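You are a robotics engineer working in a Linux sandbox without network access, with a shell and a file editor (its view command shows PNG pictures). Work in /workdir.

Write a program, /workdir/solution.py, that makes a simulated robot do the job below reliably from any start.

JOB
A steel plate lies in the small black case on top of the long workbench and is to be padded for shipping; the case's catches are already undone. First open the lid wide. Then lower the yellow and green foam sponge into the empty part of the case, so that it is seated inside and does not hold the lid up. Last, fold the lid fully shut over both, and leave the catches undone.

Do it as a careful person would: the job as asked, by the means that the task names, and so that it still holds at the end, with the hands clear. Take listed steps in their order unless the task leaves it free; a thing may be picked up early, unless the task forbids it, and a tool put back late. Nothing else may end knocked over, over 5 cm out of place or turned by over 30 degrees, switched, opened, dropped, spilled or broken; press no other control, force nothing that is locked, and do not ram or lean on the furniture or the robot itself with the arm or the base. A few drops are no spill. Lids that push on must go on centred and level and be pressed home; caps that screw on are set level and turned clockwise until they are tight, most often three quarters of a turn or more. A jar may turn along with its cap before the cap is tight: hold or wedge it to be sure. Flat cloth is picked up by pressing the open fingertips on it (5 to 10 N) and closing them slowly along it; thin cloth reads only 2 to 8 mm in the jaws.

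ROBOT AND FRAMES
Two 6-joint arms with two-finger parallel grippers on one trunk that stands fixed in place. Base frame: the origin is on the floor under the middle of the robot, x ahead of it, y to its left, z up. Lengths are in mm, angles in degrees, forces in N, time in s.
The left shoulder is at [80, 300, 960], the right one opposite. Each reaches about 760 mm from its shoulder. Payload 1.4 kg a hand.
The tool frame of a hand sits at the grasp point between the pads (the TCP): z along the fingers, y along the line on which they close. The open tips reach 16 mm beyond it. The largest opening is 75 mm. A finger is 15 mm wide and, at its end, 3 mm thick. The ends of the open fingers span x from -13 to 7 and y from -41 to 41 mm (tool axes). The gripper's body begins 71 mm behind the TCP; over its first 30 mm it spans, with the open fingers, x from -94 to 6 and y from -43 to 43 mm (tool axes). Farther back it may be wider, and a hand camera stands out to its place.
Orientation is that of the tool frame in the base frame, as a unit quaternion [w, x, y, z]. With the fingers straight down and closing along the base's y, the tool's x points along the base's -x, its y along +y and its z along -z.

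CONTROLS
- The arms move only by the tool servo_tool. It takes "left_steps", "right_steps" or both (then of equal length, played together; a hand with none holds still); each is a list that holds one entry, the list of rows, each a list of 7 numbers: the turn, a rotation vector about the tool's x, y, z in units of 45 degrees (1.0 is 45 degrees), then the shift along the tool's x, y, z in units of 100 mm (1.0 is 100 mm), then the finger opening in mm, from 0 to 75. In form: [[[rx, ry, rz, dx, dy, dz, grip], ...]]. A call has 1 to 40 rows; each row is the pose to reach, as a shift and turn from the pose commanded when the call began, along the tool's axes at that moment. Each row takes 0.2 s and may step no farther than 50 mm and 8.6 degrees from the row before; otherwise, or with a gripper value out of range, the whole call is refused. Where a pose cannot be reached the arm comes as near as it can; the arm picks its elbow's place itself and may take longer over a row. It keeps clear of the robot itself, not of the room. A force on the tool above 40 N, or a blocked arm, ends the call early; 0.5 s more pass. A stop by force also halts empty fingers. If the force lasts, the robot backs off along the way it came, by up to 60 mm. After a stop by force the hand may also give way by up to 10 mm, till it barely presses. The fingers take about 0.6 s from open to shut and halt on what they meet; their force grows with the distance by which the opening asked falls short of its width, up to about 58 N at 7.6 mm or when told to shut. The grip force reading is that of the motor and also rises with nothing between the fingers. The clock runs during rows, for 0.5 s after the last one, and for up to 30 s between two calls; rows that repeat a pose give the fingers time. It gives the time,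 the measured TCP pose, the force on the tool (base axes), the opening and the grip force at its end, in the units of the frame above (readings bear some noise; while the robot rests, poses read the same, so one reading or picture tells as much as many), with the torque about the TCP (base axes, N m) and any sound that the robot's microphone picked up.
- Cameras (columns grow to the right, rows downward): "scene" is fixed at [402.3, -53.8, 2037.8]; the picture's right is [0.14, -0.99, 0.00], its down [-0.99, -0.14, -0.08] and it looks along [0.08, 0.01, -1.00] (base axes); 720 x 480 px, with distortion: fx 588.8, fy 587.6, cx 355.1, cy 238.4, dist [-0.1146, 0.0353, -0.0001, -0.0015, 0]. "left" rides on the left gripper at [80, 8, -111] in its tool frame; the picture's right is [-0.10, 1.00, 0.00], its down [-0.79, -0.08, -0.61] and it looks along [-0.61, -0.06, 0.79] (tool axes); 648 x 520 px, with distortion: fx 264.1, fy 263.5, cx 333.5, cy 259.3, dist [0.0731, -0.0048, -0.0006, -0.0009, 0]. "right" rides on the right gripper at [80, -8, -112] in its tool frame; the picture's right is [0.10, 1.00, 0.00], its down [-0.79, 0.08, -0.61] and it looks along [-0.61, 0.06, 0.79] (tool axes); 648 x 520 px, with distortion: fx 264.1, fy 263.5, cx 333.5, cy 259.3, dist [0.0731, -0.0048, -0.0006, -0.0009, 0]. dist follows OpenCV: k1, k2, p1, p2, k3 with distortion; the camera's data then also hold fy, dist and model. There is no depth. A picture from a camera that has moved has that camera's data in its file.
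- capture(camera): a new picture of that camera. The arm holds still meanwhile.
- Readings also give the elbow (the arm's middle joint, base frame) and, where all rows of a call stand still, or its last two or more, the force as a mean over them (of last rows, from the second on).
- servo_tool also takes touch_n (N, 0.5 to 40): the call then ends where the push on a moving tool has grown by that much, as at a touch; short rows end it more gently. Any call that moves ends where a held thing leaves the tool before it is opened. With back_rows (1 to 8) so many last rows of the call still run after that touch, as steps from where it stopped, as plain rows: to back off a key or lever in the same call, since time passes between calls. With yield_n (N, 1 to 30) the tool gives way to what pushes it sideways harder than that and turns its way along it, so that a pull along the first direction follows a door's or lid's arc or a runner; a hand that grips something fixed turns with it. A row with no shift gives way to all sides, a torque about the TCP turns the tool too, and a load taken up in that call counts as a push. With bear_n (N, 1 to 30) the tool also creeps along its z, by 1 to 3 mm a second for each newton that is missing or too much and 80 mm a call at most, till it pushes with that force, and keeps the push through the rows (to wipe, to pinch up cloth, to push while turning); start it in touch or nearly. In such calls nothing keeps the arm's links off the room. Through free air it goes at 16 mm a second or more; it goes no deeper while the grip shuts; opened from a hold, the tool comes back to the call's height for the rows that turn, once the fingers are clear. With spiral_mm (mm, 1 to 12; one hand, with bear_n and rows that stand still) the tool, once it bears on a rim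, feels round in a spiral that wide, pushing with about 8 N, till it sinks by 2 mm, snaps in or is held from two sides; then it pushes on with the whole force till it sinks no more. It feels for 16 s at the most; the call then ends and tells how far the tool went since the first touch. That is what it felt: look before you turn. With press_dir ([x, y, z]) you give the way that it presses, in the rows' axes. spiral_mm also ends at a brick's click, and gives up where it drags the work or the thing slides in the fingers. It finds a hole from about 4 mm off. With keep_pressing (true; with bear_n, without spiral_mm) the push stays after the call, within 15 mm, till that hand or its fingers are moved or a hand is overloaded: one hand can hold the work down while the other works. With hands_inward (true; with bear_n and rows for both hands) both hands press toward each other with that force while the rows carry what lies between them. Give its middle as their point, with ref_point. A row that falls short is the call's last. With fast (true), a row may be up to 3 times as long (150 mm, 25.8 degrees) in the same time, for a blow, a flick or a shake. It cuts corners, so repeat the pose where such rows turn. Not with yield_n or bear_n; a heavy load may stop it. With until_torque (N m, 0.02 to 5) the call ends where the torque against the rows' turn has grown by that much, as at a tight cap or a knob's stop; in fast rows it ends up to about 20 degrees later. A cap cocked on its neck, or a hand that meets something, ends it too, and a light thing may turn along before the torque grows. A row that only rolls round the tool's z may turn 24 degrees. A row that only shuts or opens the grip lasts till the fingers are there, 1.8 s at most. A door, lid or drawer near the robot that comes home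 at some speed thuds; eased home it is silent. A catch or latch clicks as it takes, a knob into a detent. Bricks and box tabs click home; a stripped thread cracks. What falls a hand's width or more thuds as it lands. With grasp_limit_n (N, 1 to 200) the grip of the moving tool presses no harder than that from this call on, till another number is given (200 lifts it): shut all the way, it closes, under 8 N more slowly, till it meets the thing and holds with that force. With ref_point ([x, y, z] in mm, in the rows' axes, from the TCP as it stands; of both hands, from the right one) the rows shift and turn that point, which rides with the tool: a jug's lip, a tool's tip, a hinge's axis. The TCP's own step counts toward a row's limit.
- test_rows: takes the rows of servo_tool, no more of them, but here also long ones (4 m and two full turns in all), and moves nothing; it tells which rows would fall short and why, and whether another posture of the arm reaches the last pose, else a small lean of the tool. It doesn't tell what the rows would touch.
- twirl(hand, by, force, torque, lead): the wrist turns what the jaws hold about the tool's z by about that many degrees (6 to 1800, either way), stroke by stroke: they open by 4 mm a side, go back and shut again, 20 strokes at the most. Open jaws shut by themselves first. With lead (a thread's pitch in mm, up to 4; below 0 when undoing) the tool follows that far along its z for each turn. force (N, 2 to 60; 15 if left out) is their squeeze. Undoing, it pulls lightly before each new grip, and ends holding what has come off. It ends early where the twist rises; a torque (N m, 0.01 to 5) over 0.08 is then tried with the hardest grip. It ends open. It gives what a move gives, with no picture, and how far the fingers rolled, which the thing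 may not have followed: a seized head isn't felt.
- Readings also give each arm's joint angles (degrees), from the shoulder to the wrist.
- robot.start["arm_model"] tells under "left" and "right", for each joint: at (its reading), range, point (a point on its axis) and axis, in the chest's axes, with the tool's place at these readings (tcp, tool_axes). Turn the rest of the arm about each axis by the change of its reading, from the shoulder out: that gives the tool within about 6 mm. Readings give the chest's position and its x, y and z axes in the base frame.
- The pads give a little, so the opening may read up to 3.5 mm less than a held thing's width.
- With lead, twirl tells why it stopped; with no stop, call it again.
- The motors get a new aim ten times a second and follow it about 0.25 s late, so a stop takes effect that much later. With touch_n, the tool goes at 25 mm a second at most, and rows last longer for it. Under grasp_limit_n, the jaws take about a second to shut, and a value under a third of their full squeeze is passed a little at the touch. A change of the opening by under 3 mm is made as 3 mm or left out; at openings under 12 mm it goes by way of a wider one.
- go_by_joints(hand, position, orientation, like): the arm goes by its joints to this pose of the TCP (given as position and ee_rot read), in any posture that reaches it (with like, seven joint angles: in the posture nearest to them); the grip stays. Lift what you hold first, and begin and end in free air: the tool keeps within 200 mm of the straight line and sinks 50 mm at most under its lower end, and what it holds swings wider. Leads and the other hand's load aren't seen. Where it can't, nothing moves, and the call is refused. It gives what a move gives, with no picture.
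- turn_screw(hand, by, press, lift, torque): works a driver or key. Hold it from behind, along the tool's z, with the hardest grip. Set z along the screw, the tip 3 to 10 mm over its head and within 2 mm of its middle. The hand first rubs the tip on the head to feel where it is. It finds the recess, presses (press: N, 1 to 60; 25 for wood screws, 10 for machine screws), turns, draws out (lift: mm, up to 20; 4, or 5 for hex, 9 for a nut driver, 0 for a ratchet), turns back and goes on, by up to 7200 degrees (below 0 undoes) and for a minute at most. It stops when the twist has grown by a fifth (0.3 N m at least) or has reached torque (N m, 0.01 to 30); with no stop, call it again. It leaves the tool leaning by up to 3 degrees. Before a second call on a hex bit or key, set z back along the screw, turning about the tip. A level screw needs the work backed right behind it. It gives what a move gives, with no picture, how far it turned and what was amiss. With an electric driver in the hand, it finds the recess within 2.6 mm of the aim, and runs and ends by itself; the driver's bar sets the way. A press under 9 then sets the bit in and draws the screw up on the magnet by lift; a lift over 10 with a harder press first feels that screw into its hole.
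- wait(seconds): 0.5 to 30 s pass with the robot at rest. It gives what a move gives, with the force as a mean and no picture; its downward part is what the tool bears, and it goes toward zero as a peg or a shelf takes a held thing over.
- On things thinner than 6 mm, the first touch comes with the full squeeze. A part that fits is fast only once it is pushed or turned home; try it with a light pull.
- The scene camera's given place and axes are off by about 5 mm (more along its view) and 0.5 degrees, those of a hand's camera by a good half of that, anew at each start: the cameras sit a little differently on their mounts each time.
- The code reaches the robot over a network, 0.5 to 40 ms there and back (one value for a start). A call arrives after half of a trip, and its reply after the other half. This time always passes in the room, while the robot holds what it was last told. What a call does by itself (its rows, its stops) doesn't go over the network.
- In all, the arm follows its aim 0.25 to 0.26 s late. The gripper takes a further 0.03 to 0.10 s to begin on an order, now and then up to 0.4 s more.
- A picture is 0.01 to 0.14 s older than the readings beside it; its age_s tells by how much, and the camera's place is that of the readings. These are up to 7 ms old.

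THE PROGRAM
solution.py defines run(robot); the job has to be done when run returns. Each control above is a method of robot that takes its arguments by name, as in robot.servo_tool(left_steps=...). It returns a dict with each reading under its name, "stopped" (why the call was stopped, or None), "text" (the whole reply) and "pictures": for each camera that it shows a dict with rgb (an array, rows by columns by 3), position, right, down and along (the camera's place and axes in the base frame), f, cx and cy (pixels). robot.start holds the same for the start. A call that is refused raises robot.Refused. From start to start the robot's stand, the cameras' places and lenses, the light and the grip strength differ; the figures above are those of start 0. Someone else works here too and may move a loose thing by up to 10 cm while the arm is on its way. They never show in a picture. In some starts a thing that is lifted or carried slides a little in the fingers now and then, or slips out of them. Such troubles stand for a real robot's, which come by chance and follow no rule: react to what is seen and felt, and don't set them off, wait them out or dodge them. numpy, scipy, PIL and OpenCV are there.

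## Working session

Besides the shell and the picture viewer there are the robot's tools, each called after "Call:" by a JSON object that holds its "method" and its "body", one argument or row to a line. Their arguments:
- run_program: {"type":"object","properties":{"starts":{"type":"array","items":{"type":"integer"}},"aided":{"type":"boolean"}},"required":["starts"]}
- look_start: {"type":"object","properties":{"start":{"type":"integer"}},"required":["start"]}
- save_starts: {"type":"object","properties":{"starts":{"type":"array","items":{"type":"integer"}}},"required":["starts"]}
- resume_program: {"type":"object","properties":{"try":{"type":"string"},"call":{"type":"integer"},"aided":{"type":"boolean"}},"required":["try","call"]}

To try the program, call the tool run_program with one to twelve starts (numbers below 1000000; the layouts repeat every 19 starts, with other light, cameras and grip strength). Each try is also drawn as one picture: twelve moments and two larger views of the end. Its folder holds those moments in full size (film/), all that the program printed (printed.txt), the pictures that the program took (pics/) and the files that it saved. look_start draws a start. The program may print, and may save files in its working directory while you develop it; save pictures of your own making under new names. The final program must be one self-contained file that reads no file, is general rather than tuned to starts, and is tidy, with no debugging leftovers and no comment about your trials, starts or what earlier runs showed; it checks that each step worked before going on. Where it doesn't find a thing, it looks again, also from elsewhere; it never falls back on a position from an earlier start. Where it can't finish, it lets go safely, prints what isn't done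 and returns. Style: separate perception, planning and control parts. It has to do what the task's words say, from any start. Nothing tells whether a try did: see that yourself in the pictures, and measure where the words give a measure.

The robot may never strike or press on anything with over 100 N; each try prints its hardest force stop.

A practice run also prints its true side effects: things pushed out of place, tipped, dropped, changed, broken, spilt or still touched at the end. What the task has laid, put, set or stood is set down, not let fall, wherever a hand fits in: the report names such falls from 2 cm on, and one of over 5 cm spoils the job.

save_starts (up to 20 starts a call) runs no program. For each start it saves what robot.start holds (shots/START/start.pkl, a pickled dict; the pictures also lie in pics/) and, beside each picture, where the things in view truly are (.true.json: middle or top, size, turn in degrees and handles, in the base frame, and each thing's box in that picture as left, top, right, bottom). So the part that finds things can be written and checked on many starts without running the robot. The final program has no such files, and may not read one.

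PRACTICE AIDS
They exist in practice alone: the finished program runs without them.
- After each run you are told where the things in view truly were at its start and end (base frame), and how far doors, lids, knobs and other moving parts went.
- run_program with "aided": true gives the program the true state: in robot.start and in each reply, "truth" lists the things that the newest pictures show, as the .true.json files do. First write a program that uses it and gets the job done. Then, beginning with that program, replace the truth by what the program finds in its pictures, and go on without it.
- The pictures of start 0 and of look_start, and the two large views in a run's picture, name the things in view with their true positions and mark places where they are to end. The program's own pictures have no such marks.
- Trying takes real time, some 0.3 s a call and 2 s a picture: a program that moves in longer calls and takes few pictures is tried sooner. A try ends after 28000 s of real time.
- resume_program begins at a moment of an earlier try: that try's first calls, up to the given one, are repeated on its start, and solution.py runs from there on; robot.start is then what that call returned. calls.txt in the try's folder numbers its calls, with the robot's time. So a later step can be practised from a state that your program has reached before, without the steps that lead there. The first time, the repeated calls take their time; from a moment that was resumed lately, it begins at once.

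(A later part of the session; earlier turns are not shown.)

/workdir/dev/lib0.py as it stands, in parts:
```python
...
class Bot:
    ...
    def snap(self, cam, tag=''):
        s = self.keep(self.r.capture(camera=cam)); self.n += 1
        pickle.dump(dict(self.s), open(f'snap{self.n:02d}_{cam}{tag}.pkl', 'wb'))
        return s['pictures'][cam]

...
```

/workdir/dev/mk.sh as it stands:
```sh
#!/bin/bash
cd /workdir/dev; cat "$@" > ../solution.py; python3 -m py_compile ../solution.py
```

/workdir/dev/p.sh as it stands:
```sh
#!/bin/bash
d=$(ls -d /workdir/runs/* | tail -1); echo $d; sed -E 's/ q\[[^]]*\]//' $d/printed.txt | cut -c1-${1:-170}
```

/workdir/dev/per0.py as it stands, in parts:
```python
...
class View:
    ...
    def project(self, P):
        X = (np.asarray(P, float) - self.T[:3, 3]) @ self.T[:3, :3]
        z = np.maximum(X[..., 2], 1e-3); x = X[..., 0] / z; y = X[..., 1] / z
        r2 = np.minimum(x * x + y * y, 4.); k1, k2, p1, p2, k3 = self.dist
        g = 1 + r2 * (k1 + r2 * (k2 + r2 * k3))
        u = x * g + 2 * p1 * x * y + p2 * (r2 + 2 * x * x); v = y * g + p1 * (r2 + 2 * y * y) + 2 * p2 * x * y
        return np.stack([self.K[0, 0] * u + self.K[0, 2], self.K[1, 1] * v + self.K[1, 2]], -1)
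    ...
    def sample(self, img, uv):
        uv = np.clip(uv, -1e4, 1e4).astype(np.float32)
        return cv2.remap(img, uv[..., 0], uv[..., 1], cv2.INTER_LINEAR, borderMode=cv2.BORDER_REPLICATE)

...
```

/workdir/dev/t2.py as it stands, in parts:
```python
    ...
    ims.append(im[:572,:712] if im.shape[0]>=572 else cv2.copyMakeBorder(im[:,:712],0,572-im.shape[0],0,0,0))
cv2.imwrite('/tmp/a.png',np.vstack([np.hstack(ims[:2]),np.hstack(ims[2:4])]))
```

View /workdir/start0/pics/000_scene.png

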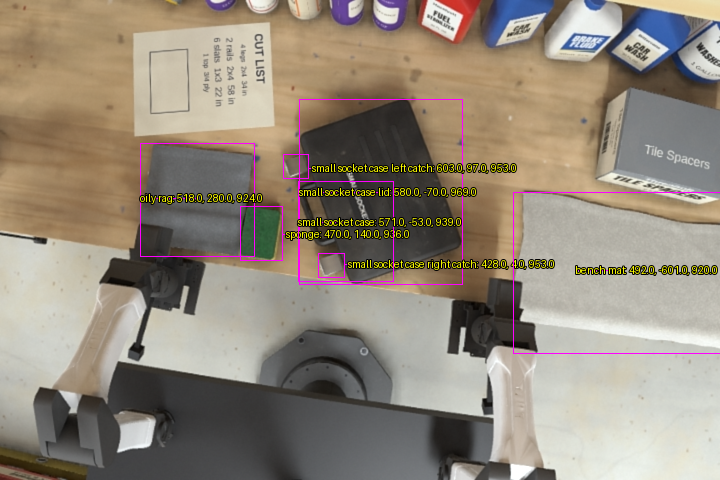

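```bash
cd /workdir; ls runs/011_start0 runs/011_start0/pics runs/011_start0/film; dev/p.sh 200 | tail -70; cat runs/011_start0/calls.txt | cut -c1-150 | head -50
```

```text
runs/011_start0:
calls.txt
film
film.png
log.pkl
pics
printed.txt
snap01_left.pkl
snap02_left.pkl
snap03_left.pkl
solution.py

runs/011_start0/film:
00_0s.png
01_8s.png
02_8s.png
03_16s.png
04_21s.png
05_21s.png
06_26s.png
07_26s.png
08_32s.png
09_38s.png
10_38s.png
11_41s.png

runs/011_start0/pics:
012_left.json
012_left.png
013_left.json
013_left.png
019_left.json
019_left.png
041_left.json
041_left.png
/workdir/runs/011_start0
has model True
  look left [ 2.3 -2.1  9.7 -2.3 -0.3  0.3  0. ] 0.96 tip [ -0.5 224.   50.3]
t20.9 left [529.   24.8 994.8] err [1.4 1.7 7. ] [ 0.4 -0.8  0.1] F[4.6, -0.3, 1.7] g50.3/0.1  lid=-0.0 case=[571.0, -53.0, 939.0],-152.0
      dq [ 0.11  0.51  0.88 -1.05 -0.41  0.55] tau [ 1.16  0.57  1.34  0.7  -0.46 -0.2 ] fk [ 0.03 -0.03 -0.05  0.07  0.1   0.04]
   z -10 N 0 L 0 tip [  2.4 223.5  -2.9] felt [-0.1 -1.1 -0.1]  lid=-0.0
t22.2 left [528.9  22.7 990.6] err [-1.5  7.3 -3. ] [0.9 1.2 0.8] F[-2.8, 3.6, 1.2] g50.4/0.6  lid=-0.0 case=[571.0, -53.0, 939.0],-152.0
      dq [ 0.6   0.46 -0.4  -1.67 -0.43  0.32] tau [ 0.92  0.7  -0.3  -0.4   0.13  0.07] fk [ 0.   -0.05  0.07 -0.12 -0.01  0.06]
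   z -10 N 2 L 0 tip [  1.  221.9  -7.3] felt [-0.1 -2.9 -0.5]  lid=-0.0
t23.3 left [528.9  22.3 991. ] err [-2.7 12.  -8.3] [1.7 2.5 1.3] F[-2.6, 4.0, -0.1] g50.5/1.1  lid=-0.0 case=[571.0, -53.0, 939.0],-152.0
      dq [ 0.94  0.5  -0.69 -3.02 -0.87  0.54] tau [ 1.19  0.03 -0.77 -0.55 -0.07  0.13] fk [ 0.07 -0.12  0.21 -0.11  0.11  0.11]
   z -10 N 4 L 0 tip [  0.9 221.5  -6.9] felt [-0.2 -4.6 -0.3]  lid=-0.0
t24.2 left [529.   22.2 991. ] err [ -3.2  14.4 -11.3] [2.2 3.1 1.4] F[-3.4, 4.8, -0.3] g50.5/1.4  lid=-0.0 case=[571.0, -53.0, 939.0],-152.0
      dq [ 1.15  0.38 -0.64 -3.85 -0.92  0.89] tau [ 1.32 -0.12 -1.12 -0.8  -0.08  0.16] fk [ 0.06 -0.02  0.04  0.1  -0.   -0.11]
   z -10 N 5 L 0 tip [  1.  221.3  -6.9] felt [-0.1 -5.8 -0.4]  lid=-0.0
t25.6 left [529.1  21.9 992.4] err [ -4.4  15.8 -21.1] [3.  4.6 1.7] F[-6.5, 6.2, -1.6] g50.6/2.2  lid=-0.0 case=[571.0, -53.0, 939.0],-152.0
      dq [ 1.16 -0.16 -0.91 -4.87 -1.39  1.  ] tau [ 1.2  -0.72 -2.29 -1.47  0.01  0.2 ] fk [ 0.03 -0.02  0.01 -0.02  0.05 -0.03]
   z -10 N 5 L 1.5 tip [  0.8 220.9  -5.5] felt [ 0.  -6.   0.8]  lid=-0.0
t26.5 left [529.3  21.8 994.5] err [ -4.1  15.6 -20.9] [3.2 4.7 1.7] F[-6.9, 6.2, -1.0] g50.6/2.5  lid=-0.0 case=[571.0, -53.0, 939.0],-152.0
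      dq [ 1.13 -0.25 -0.61 -5.21 -1.5   1.1 ] tau [ 1.04 -0.31 -2.05 -1.37  0.14  0.27] fk [ 0.06 -0.04 -0.08  0.13  0.15 -0.14]
   z -8 N 5 L 1.5 tip [  0.9 220.7  -3.4] felt [ 0.1 -6.   1. ]  lid=-0.0
t27.4 left [529.4  21.9 994.8] err [ -4.   15.6 -22.5] [3.2 4.7 1.7] F[-6.4, 5.7, -1.9] g50.6/2.3  lid=-0.0 case=[571.0, -53.0, 939.0],-152.0
      dq [ 1.13 -0.35 -0.84 -4.87 -1.5   1.11] tau [ 0.98 -0.76 -2.24 -1.38  0.03  0.27] fk [ 0.04  0.07 -0.15  0.21  0.14 -0.15]
   z -6 N 5 L 1.5 tip [  1.1 220.7  -3.1] felt [-0.  -5.7  1.1]  lid=-0.0
t28.3 left [529.6  22.1 995.6] err [ -3.7  15.7 -23.7] [3.2 4.6 1.7] F[-5.7, 6.5, -1.2] g50.6/1.4  lid=-0.0 case=[571.0, -53.0, 939.0],-152.0
      dq [ 1.15 -0.44 -0.95 -4.67 -1.48  1.13] tau [ 1.5  -0.44 -1.92 -1.26 -0.03  0.27] fk [ 0.01  0.06 -0.14  0.21  0.12 -0.17]
   z -4 N 5 L 1.5 tip [  1.3 220.8  -2.3] felt [-0.1 -5.6  1.1]  lid=-0.0
t29.2 left [ 530.8   21.9 1000.3] err [ -2.4  15.4 -20.9] [2.9 4.5 1.8] F[-5.8, 5.6, -2.0] g50.5/1.8  lid=0.4 case=[571.0, -53.0, 939.0],-152.0
      dq [ 1.19 -0.48 -0.48 -4.78 -1.39  0.96] tau [ 1.07 -0.92 -2.25 -1.43  0.02  0.17] fk [-0.03  0.01  0.08 -0.07 -0.08 -0.01]
   z -2 N 5 L 1.5 tip [  2.2 219.7   2.4] felt [-0.1 -5.8  0.8]  lid=0.4 
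t30.2 left [ 531.2   20.5 1002.7] err [ -2.   13.9 -20.4] [2.8 4.2 1.7] F[-5.2, 5.2, -2.5] g50.5/0.9  lid=1.3 case=[571.0, -53.0, 939.0],-152.0
      dq [ 1.05 -0.6  -0.34 -4.51 -1.38  0.93] tau [ 1.02 -1.21 -2.32 -1.41 -0.03  0.17] fk [-0.01  0.04 -0.07  0.08 -0.    0.01]
   z 0 N 5 L 1.5 tip [  2.  218.1   4.7] felt [-0.1 -5.2  1.1]  lid=1.3 
t31.1 left [ 531.3   20.5 1003. ] err [ -1.8  13.8 -22. ] [2.8 4.1 1.7] F[-4.7, 3.4, -1.5] g50.5/1.7  lid=1.3 case=[571.0, -53.0, 939.0],-152.0
      dq [ 1.05 -0.61 -0.8  -3.85 -1.39  0.86] tau [ 0.33 -0.68 -1.7  -1.09  0.1   0.13] fk [-0.01 -0.04  0.07 -0.16  0.    0.07]
   z 2 N 5 L 1.5 tip [  2.1 217.9   5. ] felt [-0.2 -4.7  1. ]  lid=1.3 
t32.0 left [ 531.2   20.3 1003.2] err [ -1.8  13.5 -23.8] [2.8 4.1 1.7] F[-4.7, 4.1, -2.1] g50.5/1.0  lid=1.4 case=[571.0, -53.0, 939.0],-152.0
      dq [ 1.01 -0.68 -1.1  -3.45 -1.42  0.83] tau [ 0.63 -0.96 -1.94 -1.17  0.04  0.18] fk [ 0.02 -0.06  0.16 -0.14 -0.08  0.09]
   z 4 N 5 L 1.5 tip [  1.9 217.8   5.2] felt [-0.3 -4.3  1.2]  lid=1.4 
t32.9 left [ 531.5   20.3 1004.3] err [ -1.5  13.4 -24.6] [2.7 4.1 1.7] F[-4.5, 4.3, -3.2] g50.5/1.4  lid=1.7 case=[571.0, -53.0, 939.0],-152.0
      dq [ 1.01 -0.78 -1.13 -3.31 -1.41  0.83] tau [ 0.83 -1.42 -2.22 -1.19 -0.15  0.27] fk [ 0.01 -0.04  0.07 -0.07 -0.09  0.08]
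   z 6 N 5 L 1.5 tip [  2.1 217.6   6.3] felt [-0.4 -4.1  1.2]  lid=1.7 
t33.9 left [ 531.4   20.2 1006.1] err [ -1.5  13.2 -24.7] [2.8 4.2 1.7] F[-5.2, 4.5, -2.9] g50.5/1.5  lid=2.2 case=[571.0, -53.0, 939.0],-152.0
      dq [ 0.99 -0.87 -0.94 -3.57 -1.43  0.87] tau [ 0.74 -1.23 -2.24 -1.26 -0.08  0.27] fk [ 0.02 -0.04  0.06  0.01 -0.08  0.03]
   z 8 N 5 L 1.5 tip [  2.  217.6   8.1] felt [-0.3 -4.2  1.3]  lid=2.2 
t34.8 left [ 531.4   20.1 1007.3] err [ -1.4  13.  -25.4] [2.8 4.2 1.7] F[-4.6, 4.2, -3.4] g50.5/1.3  lid=2.3 case=[571.0, -53.0, 939.0],-152.0
      dq [ 0.97 -0.9  -1.06 -3.4  -1.44  0.86] tau [ 0.76 -1.49 -2.28 -1.21 -0.15  0.28] fk [ 0.03  0.03 -0.06  0.05 -0.07  0.04]
   z 10 N 5 L 1.5 tip [  1.9 217.4   9.3] felt [-0.3 -4.   1.4]  lid=2.3 
t35.7 left [ 531.7   20.3 1007.9] err [ -1.   13.1 -26.8] [2.8 4.2 1.7] F[-2.6, 3.0, -3.2] g50.5/1.8  lid=2.5 case=[571.0, -53.0, 939.0],-152.0
      dq [ 0.99 -1.01 -1.2  -3.15 -1.42  0.88] tau [ 0.74 -1.49 -1.79 -0.87 -0.28  0.23] fk [ 0.    0.06 -0.05  0.03  0.    0.01]
   z 12 N 5 L 1.5 tip [  2.2 217.5   9.9] felt [-0.4 -3.8  1.4]  lid=2.5 
t36.6 left [ 531.6   20.1 1009.9] err [ -1.1  12.9 -26.7] [2.8 4.2 1.7] F[-3.6, 4.2, -3.7] g50.5/1.8  lid=3.0 case=[571.0, -53.0, 939.0],-152.0
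      dq [ 0.96 -0.98 -1.23 -3.12 -1.45  0.85] tau [ 1.05 -1.64 -2.17 -1.08 -0.31  0.3 ] fk [ 0.03 -0.02  0.02 -0.07 -0.08  0.04]
   z 14 N 5 L 1.5 tip [  2.  217.2  11.9] felt [-0.4 -3.7  1.5]  lid=3.0 
t37.5 left [ 531.7   20.1 1011.1] err [ -1.   12.8 -27.4] [2.8 4.2 1.7] F[-2.4, 3.5, -3.7] g50.5/2.0  lid=3.3 case=[571.0, -53.0, 939.0],-152.0
      dq [ 0.95 -1.03 -1.33 -2.96 -1.46  0.84] tau [ 1.04 -1.76 -1.99 -0.94 -0.4   0.24] fk [ 0.02 -0.04  0.07 -0.1   0.02  0.03]
   z 16 N 5 L 1.5 tip [  2.1 217.2  13.1] felt [-0.5 -3.5  1.5]  lid=3.3 
t38.5 left [ 531.8   19.8 1012.4] err [ -0.8  12.4 -28. ] [2.9 4.3 1.7] F[-2.7, 4.3, -3.3] g50.5/1.8  lid=3.7 case=[571.0, -53.0, 939.0],-152.0
      dq [ 0.9  -1.17 -1.12 -3.21 -1.56  0.82] tau [ 1.38 -1.51 -1.91 -0.96 -0.43  0.23] fk [ 0.07  0.04 -0.18  0.28  0.11  0.05]
   z 18 N 5 L 1.5 tip [  2.  216.9  14.4] felt [-0.4 -3.4  1.8]  lid=3.7 
t39.4 left [ 531.7   19.9 1014.1] err [ -0.8  12.4 -28.2] [2.9 4.3 1.7] F[-3.1, 3.6, -4.0] g50.5/1.6  lid=4.2 case=[571.0, -53.0, 939.0],-152.0
      dq [ 0.9  -1.15 -1.21 -3.13 -1.56  0.82] tau [ 0.91 -1.84 -2.19 -1.05 -0.36  0.27] fk [ 0.06 -0.04 -0.05  0.13  0.11  0.04]
   z 20 N 5 L 1.5 tip [  1.9 217.   16.1] felt [-0.4 -3.4  1.8]  lid=4.2 
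t40.3 left [ 531.9   19.7 1016. ] err [ -0.6  12.1 -28.3] [2.9 4.3 1.7] F[-3.4, 4.2, -3.4] g50.5/1.2  lid=4.7 case=[571.0, -53.0, 939.0],-152.0
      dq [ 0.87 -1.2  -1.14 -3.13 -1.58  0.8 ] tau [ 1.11 -1.52 -2.05 -1.06 -0.33  0.26] fk [ 0.08 -0.04 -0.08  0.15  0.12  0.06]
   z 22 N 5 L 1.5 tip [  2.  216.6  18. ] felt [-0.4 -3.3  1.9]  lid=4.7 
t41.2 left [ 532.1   19.5 1018.2] err [ -0.3  11.8 -28. ] [2.8 4.2 1.6] F[-2.9, 4.5, -3.7] g50.5/2.0  lid=5.2 case=[571.0, -53.0, 939.0],-152.0
      dq [ 0.87 -1.27 -1.05 -3.06 -1.46  0.84] tau [ 1.37 -1.69 -2.09 -1.05 -0.41  0.27] fk [-0.03  0.08 -0.04  0.02 -0.01  0.01]
   z 24 N 5 L 1.5 tip [  2.  216.2  20.2] felt [-0.4 -3.3  1.8]  lid=5.2 
1 1.4 s servo_tool
2 2.7 s servo_tool
3 7.8 s servo_tool
4 8.9 s servo_tool
5 12.1 s servo_tool
6 15.8 s servo_tool
7 15.8 s capture
8 18.0 s servo_tool
9 18.0 s capture
10 18.1 s capture
11 20.9 s servo_tool
12 22.2 s servo_tool
13 23.3 s servo_tool
14 24.2 s servo_tool
15 24.2 s capture
16 25.6 s servo_tool
17 26.5 s servo_tool
18 27.4 s servo_tool
19 28.3 s servo_tool
20 29.2 s servo_tool
21 30.2 s servo_tool
22 31.1 s servo_tool
23 32.0 s servo_tool
24 32.9 s servo_tool
25 33.9 s servo_tool
26 34.8 s servo_tool
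27 35.7 s servo_tool
28 36.6 s servo_tool
29 37.5 s servo_tool
30 38.5 s servo_tool
31 39.4 s servo_tool
32 40.3 s servo_tool
33 41.2 s servo_tool
34 41.2 s capture
```

```bash
cd /workdir/dev; cat > t4.py <<'EOF'
exec(open('lib0.py').read()); exec(open('per0.py').read())
ims=[]
for n in range(19):
    s=pickle.load(open(f'../shots/{n}/start.pkl','rb')); v=View(s['pictures']['scene'])
    X,Y=np.meshgrid(np.arange(850,250,-2.4),np.arange(400,-350,-2.4),indexing='ij')
    P=np.stack([X,Y,np.full_like(X,975)],-1)
    im=v.sample(v.rgb,v.project(P))[...,::-1].copy()
    cv2.putText(im,str(n),(4,14),0,.5,(0,255,255),1); ims.append(im)
ims.append(ims[0]*0)
cv2.imwrite('/tmp/a.png',np.vstack([np.hstack(ims[i:i+5]) for i in range(0,20,5)]))
EOF
python3 t4.py
```

```text
(no output)
```

View /tmp/a.png

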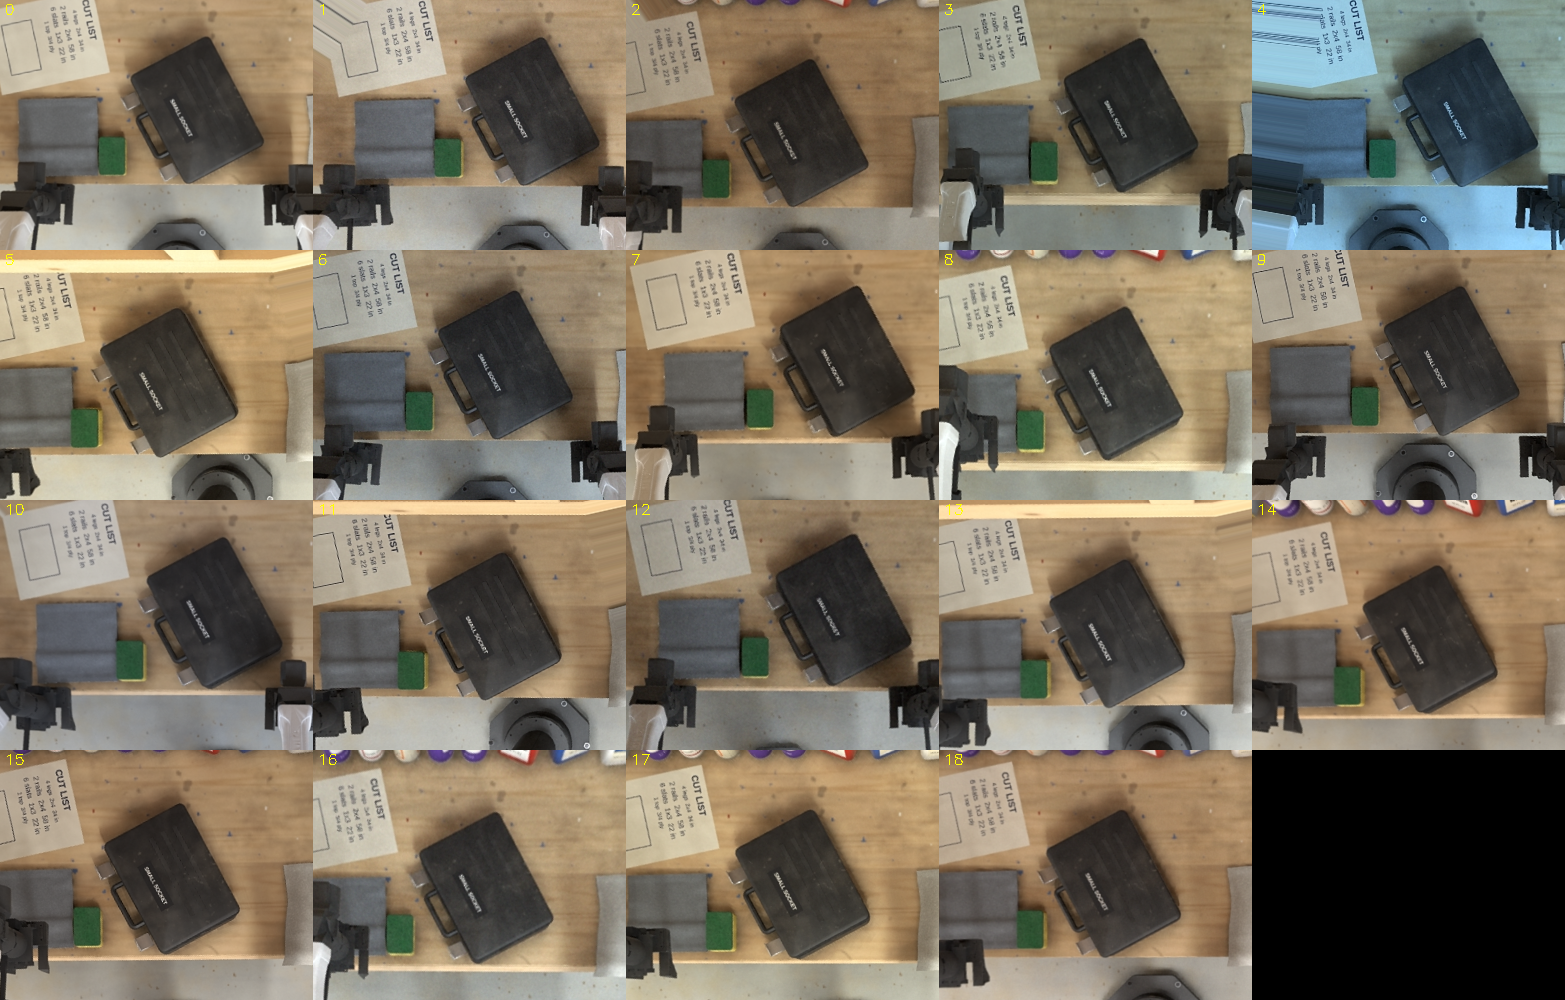

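```bash
cd /workdir/dev; python3 - <<'EOF'
import pickle
s=pickle.load(open('../runs/011_start0/snap03_left.pkl','rb'))
print([k for k in s]); print(s['text'][:1500]); print({k:v for k,v in s['pictures']['left'].items() if k!='rgb'})
st=pickle.load(open('../shots/0/start.pkl','rb')); print([k for k in st]); print(st['chest position'],st['chest axes']); print(st['arm_model']['left'])
EOF
cat > a_geom.py <<'EOF'
"""Opens the small case, beds the sponge in its empty part and shuts the lid again.

Lengths are in mm, angles in degrees, forces in N. Poses are 4 x 4 matrices.
The case's frame lies in the middle of its hinge: x along the hinge, y toward the handle, z up.
"""
import cv2
import numpy as np
from scipy.spatial import ConvexHull
from scipy.spatial.transform import Rotation

# ======================================================================================
# Geometry
# ======================================================================================

X, Y, Z = np.eye(3)
inverse = np.linalg.inv
norm = np.linalg.norm


def unit(vector):
    return np.asarray(vector, float) / norm(vector)


def frame(axes=np.eye(3), origin=(0, 0, 0)):
    pose = np.eye(4)
    pose[:3, :3], pose[:3, 3] = axes, origin
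    return pose


def shift(x, y, z):
    return frame(origin=(x, y, z))


def turn(axis, degrees):
    return frame(cv2.Rodrigues(np.asarray(axis, float) * np.radians(degrees))[0])


def turn_vector(pose):
    return np.degrees(Rotation.from_matrix(pose[:3, :3]).as_rotvec())


def apply(pose, points):
    return np.asarray(points, float) @ pose[:3, :3].T + pose[:3, 3]


def blend(start, end, share):
    """The pose that lies this share of the way from start to end."""
    step = inverse(start) @ end
    return start @ shift(*share * step[:3, 3]) @ turn(turn_vector(step), share)


def heading(direction):
    return np.degrees(np.arctan2(direction[1], direction[0]))


def aim(azimuth, tilt, roll=0.0):
    """Fingers that lean from straight down by tilt toward azimuth, rolled about their own axis."""
    return turn(Z, azimuth) @ turn(Y, 180 - tilt) @ turn(Z, roll)
EOF
cat > c_chain.py <<'EOF'


class Chain:
    """Kinematics and springiness of one arm."""

    STIFFNESS = np.radians([80.0, 80.0, 80.0, 10.0, 10.0, 10.0])  # N m per degree
    FRICTION = np.array([0.3, 0.8, 0.8, 0.12, 0.08, 0.08])  # N m

    def __init__(self, model, chest):
        self.used = [i for i, axis in enumerate(model["axis"]) if norm(axis) > 0.5]
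        self.home = np.array(model["at"])[self.used]
        self.limits = np.array(model["range"])[self.used]
        self.points = apply(chest, np.array(model["point"])[self.used])
        self.axes = np.array([chest[:3, :3] @ unit(model["axis"][i]) for i in self.used])
        self.tool = chest @ frame(Rotation.from_matrix(np.transpose(model["tool_axes"])).as_matrix(), model["tcp"])

    def forward(self, joints):
        """The tool's pose, and a point and the direction of each joint's axis."""
        pose, points, axes = np.eye(4), [], []
        for point, axis, angle in zip(self.points, self.axes, joints - self.home):
            points.append(apply(pose, point))
            axes.append(pose[:3, :3] @ axis)
            step = turn(axis, angle)
            step[:3, 3] = point - step[:3, :3] @ point
            pose = pose @ step
        return pose @ self.tool, np.array(points), np.array(axes)

    def solve(self, target, joints):
        """The joint angles that come nearest to target, and by how much they miss it."""
        for _ in range(60):
            pose, points, axes = self.forward(joints)
            miss = np.r_[target[:3, 3] - pose[:3, 3], 200 * np.radians(turn_vector(target @ inverse(pose)))]
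            if norm(miss) < 0.05:
                break
            jacobian = np.vstack([np.cross(axes, pose[:3, 3] - points).T, 200 * axes.T])
            step = np.degrees(jacobian.T @ np.linalg.solve(jacobian @ jacobian.T + 25 * np.eye(6), miss))
            joints = np.clip(joints + step * min(1, 15 / max(abs(step).max(), 1e-9)), *self.limits.T)
        return joints, norm(miss)

    def levers(self, joints, point):
        """The torque on each joint for each newton at a point of the tool."""
        pose, points, axes = self.forward(joints)
        return np.cross(axes, apply(pose, point) - points) / 1000

    def pushing(self, pose, force, point, joints):
        """The pose to command so that the soft arm, held at pose, pushes with force at point."""
        joints, _ = self.solve(pose, joints)
        return self.forward(joints + self.levers(joints, point) @ force / self.STIFFNESS)[0]

    def push(self, command, pose, point, joints):
        """The force at point that explains how far the arm stays behind its command."""
        aimed, reached = self.solve(command, joints)[0], self.solve(pose, joints)[0]
        torques = (aimed - reached) * self.STIFFNESS / self.FRICTION
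        return np.linalg.lstsq(self.levers(reached, point) / self.FRICTION[:, None], torques, rcond=None)[0]
EOF
cat > d_ctrl.py <<'EOF'


# ======================================================================================
# Control
# ======================================================================================


class Rig:
    """The robot with its newest readings."""

    def __init__(self, robot):
        self.robot = robot
        self.readings = dict(robot.start)
        self.left, self.right = Arm(self, "left"), Arm(self, "right")

    def call(self, name, **arguments):
        reply = getattr(self.robot, name)(**arguments)
        self.readings.update(reply)
        return reply

    def view(self, camera):
        return View(self.call("capture", camera=camera)["pictures"][camera])


class Arm:
    """One arm. It keeps track of the pose last commanded, since rows are counted from there."""

    def __init__(self, rig, side):
        self.rig, self.side = rig, side
        chest = frame(np.transpose(rig.readings["chest axes"]), rig.readings["chest position"])
        self.chain = Chain(rig.readings["arm_model"][side], chest)
        self.command, self.grip = self.pose, min(self.opening, FULL_OPENING)

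    def reading(self, name):
        return self.rig.readings[f"{self.side}_{name}"]

    @property
    def pose(self):
        w, x, y, z = self.reading("ee_rot")
        return frame(Rotation.from_quat([x, y, z, w]).as_matrix(), self.reading("position"))

    @property
    def joints(self):
        return np.array(self.reading("joint angles"))[self.chain.used]

    @property
    def opening(self):
        return self.reading("grip_width")

    def move(self, *waypoints, grip=None, step=25.0, swing=6.0, rest=0, **options):
        """Goes through the waypoints in rows of at most step mm and swing degrees. False if it was stopped."""
        poses, last = [], self.command
        for pose in waypoints:
            way = inverse(last) @ pose
            count = int(max(norm(way[:3, 3]) / step, norm(turn_vector(way)) / swing)) + 1
            poses += [blend(last, pose, (i + 1) / count) for i in range(count)]
            last = pose
        poses += [last] * rest
        self.grip = self.grip if grip is None else float(grip)
        for first in range(0, len(poses), 40):
            batch = poses[first:first + 40]
            ways = [inverse(self.command) @ pose for pose in batch]
            rows = [np.r_[turn_vector(way) / 45, way[:3, 3] / 100, self.grip].tolist() for way in ways]
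            if self.rig.call("servo_tool", **{f"{self.side}_steps": [rows]}, **options)["stopped"]:
                self.command = self.pose
                return False
            self.command = batch[-1]
        return True

    def settle(self, target, within=2.0, tries=3):
        """Takes out what the soft joints leave of the way to target."""
        for _ in range(tries):
            miss = target[:3, 3] - self.pose[:3, 3]
            if norm(miss) < within or not self.move(shift(*0.8 * miss) @ self.command, step=5, rest=1):
                break

    def pushing(self, pose, force, point):
        return self.chain.pushing(pose, force, point, self.joints)

    def push(self, point):
        return self.chain.push(self.command, self.pose, point, self.joints)
EOF
cat > z_dbg.py <<'EOF'


import pickle
np.set_printoptions(precision=1, suppress=True, linewidth=170)
def _truth(reply):
    t = reply.get('truth')
    if not t: return ''
    if isinstance(t, dict): t = t.get('things', t)
    o = ''
    for x in t:
        if x['name'] == 'small socket case lid': o += f" lid={x['now']}"
        if x['name'] == 'small socket case' and 'centre' in x: o += f" case={x['centre']},{x['yaw']}"
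        if x['name'] == 'sponge' and 'centre' in x: o += f" sp={x['centre']},{x.get('yaw')}"
    return o.replace('.0', '')
def true_case(start):
    t = start['truth']
    if isinstance(t, dict): t = t['things']
    T = {x['name']: x for x in t if 'centre' in x}
    lid = T['small socket case lid']
    return shift(*lid['pivot']) @ turn(Z, heading(lid['axis'])), T
_call = Rig.call; _n = [0]; _state = {}
def call(self, name, **a):
    r = _call(self, name, **a); _n[0] += 1; self.last = r
    if r.get('stopped'): print('STOPPED', r['stopped'])
    for k in r:
        if 'reach' in k: print('REACH', k, r[k])
    if name == 'capture':
        pickle.dump(dict(self.readings), open(f'snap{_n[0]:03d}_{a["camera"]}.pkl', 'wb'))
    return r
Rig.call = call
_move = Arm.move
def move(self, *w, **k):
    ok = _move(self, *w, **k)
    e = self.pose @ inverse(self.command)
    print(f"#{_n[0]} t{self.rig.readings['t']:.1f} {self.side[0]} {self.pose[:3, 3]} err{self.pose[:3, 3] - self.command[:3, 3]} {norm(turn_vector(e)):.1f} g{self.opening}/{self.reading('finger_force')}" + _truth(self.rig.last))
    _state[round(self.rig.readings['t'], 1)] = {a.side: (a.command, a.grip) for a in (self.rig.left, self.rig.right)}
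    pickle.dump(_state, open('state.pkl', 'wb'))
    return ok
Arm.move = move
def resume(rig, run):
    S = pickle.load(open(f'/workdir/runs/{run}/state.pkl', 'rb'))
    t = max(k for k in S if k <= rig.readings['t'] + .06)
    for a in (rig.left, rig.right): a.command, a.grip = S[t][a.side]
    _state.update({k: v for k, v in S.items() if k <= t})
EOF
```

```text
['stopped', 'text', 't', 'left_position', 'left_ee_rot', 'left_wrist_force', 'left_ft_torque', 'left_grip_width', 'left_finger_force', 'left_joint angles', 'left_elbow', 'right_position', 'right_ee_rot', 'right_wrist_force', 'right_ft_torque', 'right_grip_width', 'right_finger_force', 'right_joint angles', 'right_elbow', 'chest position', 'chest axes', 'taken', 'truth', 'pictures', 'arm_model', "left joints allow a turn about the tool's z of"]
taken
{'position': array([ 415.2,   67.9, 1072.1]), 'right': array([-0.1713,  0.5111, -0.8423]), 'down': array([0.4696, 0.7939, 0.3862]), 'along': array([ 0.8661, -0.3294, -0.3761]), 'f': 264.1, 'cx': 333.5, 'cy': 259.3, 'fy': 263.5, 'dist': array([ 0.0731, -0.0048, -0.0006, -0.0009,  0.    ]), 'model': 'radial', 'age_s': 0.016}
['stopped', 'text', 't', 'left_position', 'left_ee_rot', 'left_wrist_force', 'left_ft_torque', 'left_grip_width', 'left_finger_force', 'left_joint angles', 'left_elbow', 'right_position', 'right_ee_rot', 'right_wrist_force', 'right_ft_torque', 'right_grip_width', 'right_finger_force', 'right_joint angles', 'right_elbow', 'chest position', 'chest axes', 'pictures', 'arm_model']
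[-0.1, -0.0, 960.0] [[1.0, 0.0, 0.0], [0.0, 1.0, 0.0], [0.0, 0.0, 1.0]]
{'at': [-0.24, 7.88, 0.0, 118.23, 53.58, 89.7, -0.17], 'range': [[-148.0, 173.0], [-88.0, 118.0], [0.0, 0.0], [2.0, 175.0], [-88.0, 88.0], [2.0, 178.0], [-118.0, 118.0]], 'point': [[60.0, 300.0, -40.9], [80.0, 300.1, 0.0], [80.0, 300.1, 0.0], [116.2, 300.2, 261.5], [349.5, 301.2, 165.6], [389.4, 301.4, 91.8], [350.0, 301.1, 56.3]], 'axis': [[0.0, 0.0, -1.0], [-0.0043, 1.0, 0.0], [0.0, 0.0, 0.0], [-0.0043, 1.0, 0.0], [-0.0043, 1.0, 0.0], [1.0, 0.0043, 0.0053], [-0.0054, 0.0052, 1.0]], 'slides': [False, False, False, False, False, False, False], 'tcp': [306.8, 300.3, -74.9], 'tool_axes': [[-1.0, -0.0013, -0.0054], [-0.0012, 1.0, -0.0052], [0.0054, -0.0052, -1.0]]}
```

```bash
cd /workdir/dev; cat > b_shapes.py <<'EOF'


class Solid:
    """A convex body, given by its corners."""

    def __init__(self, corners):
        self.corners = np.array(corners, float)
        hull = ConvexHull(self.corners)
        self.planes = hull.equations
        self.edges = np.array([(face, other, *np.delete(hull.simplices[face], i))
                               for face, others in enumerate(hull.neighbors)
                               for i, other in enumerate(others) if face < other])

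    def outline(self, pose, eye, pitch):
        """Points along the silhouette seen from eye, pitch radians apart, and the outward direction at each."""
        eye = apply(inverse(pose), eye)
        facing = self.planes[:, :3] @ eye + self.planes[:, 3] > 0
        rim = self.edges[facing[self.edges[:, 0]] != facing[self.edges[:, 1]]]
        points, normals = [np.zeros((0, 3))], [np.zeros((0, 3))]
        for a, b in zip(self.corners[rim[:, 2]], self.corners[rim[:, 3]]):
            count = int(norm(unit(a - eye) - unit(b - eye)) / pitch + 0.6)
            if count:
                normal = unit(np.cross(a - eye, b - eye))
                share = (np.arange(count) + 0.5) / count
                share = share * norm(a - eye) / (share * norm(a - eye) + (1 - share) * norm(b - eye))
                points.append(a + share[:, None] * (b - a))
                normals.append(np.tile(normal * np.sign(normal @ (a - self.corners.mean(0))), (count, 1)))
        return apply(pose, np.vstack(points)), np.vstack(normals) @ pose[:3, :3].T

    def covers(self, pose, eye, points, margin=0.0):
        """For each point, whether the line of sight to it passes through this body."""
        eye = apply(inverse(pose), eye)
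        slope = (apply(inverse(pose), points) - eye) @ self.planes[:, :3].T
        cut = (margin - self.planes[:, :3] @ eye - self.planes[:, 3]) / np.where(abs(slope) < 1e-9, 1e-9, slope)
        return np.where(slope < 0, cut, 0).max(1) < np.where(slope >= 0, cut, 1e9).min(1)


def box(xs, ys, zs):
    return Solid([(x, y, z) for x in xs for y in ys for z in zs])


def slab(xs, ys, radius, profile):
    """A plate with rounded corners; profile lists the inset and the height of its layers."""
    middles = [(xs[1] - radius, ys[1] - radius), (xs[0] + radius, ys[1] - radius),
               (xs[0] + radius, ys[0] + radius), (xs[1] - radius, ys[0] + radius)]
    return Solid([(x + (radius - inset) * np.cos(angle), y + (radius - inset) * np.sin(angle), height)
                  for quarter, (x, y) in enumerate(middles)
                  for angle in np.radians(90 * quarter + np.linspace(0, 90, 4))
                  for inset, height in profile])


# ======================================================================================
# The things and the hand
# ======================================================================================

HALF_WIDTH, DEPTH = 150.0, 220.0  # of the case
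LID_THICKNESS, BASE_HEIGHT, INNER_HEIGHT = 22.0, 38.0, 33.0
LID_WIDE_OPEN = 105.0
RIM_HEIGHT = 958.0  # over the floor, on a workbench; the pictures refine it
LID = slab((-HALF_WIDTH, HALF_WIDTH), (0, DEPTH), 15, [(8, 1), (2.3, 3.3), (0, 9), (0, 14), (2.3, 19.7), (8, 22)])
BASE = slab((-HALF_WIDTH, HALF_WIDTH), (0, DEPTH), 15, [(0, -BASE_HEIGHT), (0, 0)])
FITTINGS = [box((-66, 66), (222, 258), (-22, -6))] + [box((x - 19, x + 19), (222, 262), (-14, 14)) for x in (-99, 99)]

FULL_OPENING, TIP_REACH = 75.0, 16.0


def hand_parts(pose, opening):
    parts = [box((-95, 8), (-62, 62), (-110, -68)), box((-85, 0), (-40, 40), (-200, -100))]
    finger = [(x, y, 17) for x in (-13, 7) for y in (-1, 4)] + [(x, y, -70) for x in (-75, 8) for y in (-1, 32)]
    parts += [Solid([(x, side * (opening / 2 + y), z) for x, y, z in finger]) for side in (-1, 1)]
    return [(part, pose) for part in parts]


def case_parts(pose, lid_angle):
    return [(BASE, pose), (LID, pose @ turn(X, lid_angle))]
EOF
cat > b_percep.py <<'EOF'


# ======================================================================================
# Perception
# ======================================================================================


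class View:
    """A picture with its camera, and the hands that may stand in the way."""

    def __init__(self, picture, hands):
        self.rgb, self.hands = picture["rgb"], hands
        axes = np.transpose([picture["right"], picture["down"], picture["along"]])
        self.pose = frame(Rotation.from_matrix(axes).as_matrix(), picture["position"])
        self.eye = self.pose[:3, 3]
        self.focal = np.array([picture["f"], picture.get("fy", picture["f"])])
        self.centre = np.array([picture["cx"], picture["cy"]])
        self.distortion = np.array(picture.get("dist", np.zeros(5)), float)
        self.tones = cv2.GaussianBlur(np.log(self.rgb.astype(np.float32) + 12), (0, 0), 0.7)

    def project(self, points):
        local = apply(inverse(self.pose), points)
        x, y = np.moveaxis(local[..., :2] / np.maximum(local[..., 2:], 1e-3), -1, 0)
        k1, k2, p1, p2, k3 = self.distortion
        r2 = np.minimum(x * x + y * y, 4.0)
        gain = 1 + r2 * (k1 + r2 * (k2 + r2 * k3))
        return self.centre + self.focal * np.stack([x * gain + 2 * p1 * x * y + p2 * (r2 + 2 * x * x),
                                                    y * gain + 2 * p2 * x * y + p1 * (r2 + 2 * y * y)], -1)

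    def shows(self, points):
        """For each point, whether it lies in the picture and clear of the hands."""
        pixels = self.project(points)
        seen = ((pixels > 6) & (pixels < np.array(self.rgb.shape[1::-1]) - 7)).all(-1)
        for solid, pose in self.hands:
            seen &= ~solid.covers(pose, self.eye, points, 1.5)
        return seen

    @staticmethod
    def sample(image, pixels):
        pixels = np.clip(pixels, -1e4, 1e4).astype(np.float32)
        return cv2.remap(image, pixels[..., 0], pixels[..., 1], cv2.INTER_LINEAR, borderMode=cv2.BORDER_REPLICATE)


def dark_edges(view, pixels):
    """How much each place on these outward lines looks like the end of something black."""
    tones = view.sample(view.tones, pixels)
    change = tones[:, 6:] - tones[:, :-6]
    brighter = change.mean(2)
    return np.maximum(brighter, 0) + norm(change - brighter[..., None], axis=2) * (brighter > -0.15)


def silhouette(view, parts, others):
    """The visible outline of the parts: its points, their outward directions and the part of each."""
    found = []
    for index, (solid, pose) in enumerate(parts):
        points, normals = solid.outline(pose, view.eye, 5 / view.focal[0])
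        seen = view.shows(points)
        for other, place in parts[:index] + parts[index + 1:]:
            seen &= ~other.covers(place, view.eye, points + 1.5 * normals)
        for other, place in others:
            seen &= ~other.covers(place, view.eye, points, 1.5)
        found.append((points[seen], normals[seen], np.full(seen.sum(), index)))
    return [np.concatenate(column) for column in zip(*found)]


def fit_outline(view, model, doubts, edges, reach):
    """Adjusts the numbers that model(numbers) -> (parts, things in the way) takes till its outline lies on the edges.

    doubts are their expected sizes, reach is the first search distance in pixels.
    Returns the numbers and the share of the outline that was matched.
    """
    doubts = np.array(doubts, float)
    numbers, matched = np.zeros(len(doubts)), 0.0
    for reach in np.geomspace(reach, 2, 8).round():
        parts, others = model(numbers)
        points, normals, owners = silhouette(view, parts, others)
        if len(points) < 12:
            return numbers, 0.0
        pixels = view.project(points)
        outward = view.project(points + 0.5 * normals) - pixels
        outward /= norm(outward, axis=1, keepdims=True) + 1e-9
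        offsets = np.arange(-reach - 1.5, reach + 1.6, 0.5)
        strengths = edges(view, pixels[:, None] + offsets[:, None] * outward[:, None])
        offsets = offsets[3:-3]
        best = np.argmax(np.minimum(strengths, 0.7 + 0.2 * strengths) * np.exp(-0.3 * (offsets / reach) ** 2), 1)
        misses, strength = offsets[best], strengths[np.arange(len(best)), best]

        jacobian = np.zeros((len(points), len(numbers)))
        for column, nudge in enumerate(0.1 * np.eye(len(numbers))):
            for index, ((_, before), (_, after)) in enumerate(zip(parts, model(numbers + nudge)[0])):
                own = owners == index
                moved = view.project(apply(after @ inverse(before), points[own])) - pixels[own]
                jacobian[own, column] = (moved * outward[own]).sum(1) / 0.1

        step = np.zeros(len(numbers))
        for scale in np.geomspace(reach, max(0.8, reach / 8), 8):
            weights = (np.clip(strength / 0.4, 0, 1) / (1 + ((misses - jacobian @ step) / scale) ** 2)) ** 2
            weights /= 4 * max(1, scale) ** 2
            step = np.linalg.solve(jacobian.T @ (jacobian * weights[:, None]) + np.diag(doubts ** -2),
                                   jacobian.T @ (weights * misses) - numbers / doubts ** 2)
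        numbers = numbers + step
        matched = np.mean((abs(misses - jacobian @ step) < 1.5) & (strength > 0.2))
    return numbers, matched


def nudged(pose, numbers, pivot):
    """The pose shifted by the first three numbers and turned about pivot by the next three."""
    return shift(*(pivot + numbers[:3])) @ turn(numbers[3:6], 1) @ shift(*-pivot) @ pose


def fit_case(view, guess, lid_angle, pivot, doubts, reach=30):
    """The case's pose, its lid's angle and the share of its outline that was matched."""
    def model(numbers):
        pose = nudged(guess, numbers, pivot)
        return case_parts(pose, lid_angle + numbers[6]), [(fitting, pose) for fitting in FITTINGS]

    numbers, matched = fit_outline(view, model, doubts, dark_edges, reach)
    return nudged(guess, numbers, pivot), lid_angle + numbers[6], matched
EOF
python3 - <<'EOF'
import re
s=open('d_ctrl.py').read()
s=s.replace('''        return View(self.call("capture", camera=camera)["pictures"][camera])
''','''        picture = self.call("capture", camera=camera)["pictures"][camera]
        return View(picture, [part for arm in (self.left, self.right) for part in hand_parts(arm.pose, arm.opening)])
''')
open('d_ctrl.py','w').write(s)
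EOF
cat > e10.py <<'EOF'

def look(rig, arm, guess, ang=0., free=1e-3):
    T, a, m = fit_case(rig.view(arm.side), guess, ang, arm.pose[:3, 3], (10, 10, 10, 4, 4, 4, free))
    print('  look', arm.side, apply(T @ inverse(guess), arm.pose[:3, 3]) - arm.pose[:3, 3], turn_vector(T @ inverse(guess)), round(a, 1), round(m, 2))
    return T, a
def fork(T, ang, depth, v=185., z=11., tilt=84):
    return T @ turn(X, ang) @ shift(-HALF_WIDTH + depth, v, z) @ aim(0, tilt, -90) @ shift(0, 0, -16)
def run(robot):
    rig = Rig(robot); L, R = rig.left, rig.right
    T0, _ = true_case(robot.start)
    for a in (L, R):
        a.move(shift(0, 0, max(0, 1010 - a.pose[2, 3])) @ a.command)
    c = np.array([-3, 25, 16.])
    def tip(T, v, z, ang=0): return shift(*apply(T @ turn(X, ang), [0, v, z])) @ frame(T[:3, :3]) @ aim(-90, 55, -90) @ shift(*-c)
    R.move(T0 @ shift(-230, 150, 110) @ aim(0, 80, -90), fork(T0, 12, -35), grip=55)
    TR, _ = look(rig, R, T0)
    L.move(tip(T0, 250, 80), tip(T0, 235, 30), grip=50)
    TL, _ = look(rig, L, T0)
    L.move(tip(TL, 228, -8), step=8); L.settle(tip(TL, 228, -8))
    TL, _ = look(rig, L, TL)
    L.settle(tip(TL, 227, -8))
    def rep(): print('    tip', apply(inverse(TL) @ L.pose, c), 'felt', TL[:3, :3].T @ L.push(c))
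    rep()
    def pushed(v, z, ang, N, Lf): return L.pushing(tip(TL, v, z, ang), (TL @ turn(X, ang))[:3, :3] @ [0, -N, Lf], c)
    off = shift(*(L.command[:3, 3] - tip(TL, 227, -8)[:3, 3])); print('off', off[:3, 3])
    L.move(pushed(220, -8, 0, 2, 0), pushed(220, -8, 0, 4.5, 0), step=3); rep()
    L.move(*[pushed(220, z, 0, 4.5, 1.5) for z in range(-8, 8, 2)], step=3); rep()
    L.move(*[pushed(217, 0, a, 4.5, 2.2) for a in np.arange(2, 15.1, 1)], step=5); rep()
    t = apply(inverse(TL) @ L.pose, c); ang = np.degrees(np.arctan2(t[2], t[1])); print('ang', ang)
    TR, ang = look(rig, R, TR, ang, 3)
    R.move(fork(TR, ang, -10), step=8); R.settle(fork(TR, ang, -10))
    TR, ang = look(rig, R, TR, ang, 3)
    R.move(fork(TR, ang, 35), step=8); R.settle(fork(TR, ang, 35))
    rig.view('right')
    R.move(R.command, grip=32)
    L.move(tip(TL, 235, 50), tip(TL, 290, 70), step=10)
    rig.view('left')
    for a0, a1 in ((ang, 45), (45, 75), (75, 95), (95, 105)):
        R.move(*[fork(TR, a, 35) for a in np.linspace(a0, a1, int((a1 - a0) / 2.5) + 1)[1:]], step=15)
        print('    in lid', apply(inverse(TR @ turn(X, a1)), R.pose[:3, 3]), 'felt', (TR @ turn(X, a1))[:3, :3].T @ R.push(np.zeros(3)))
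        rig.view('right')
    R.move(R.command, grip=55, rest=2)
    rig.view('right'); rig.view('left'); rig.view('scene')
EOF
./mk.sh a_geom.py b_shapes.py b_percep.py c_chain.py d_ctrl.py z_dbg.py e10.py
```

```text
(no output)
```

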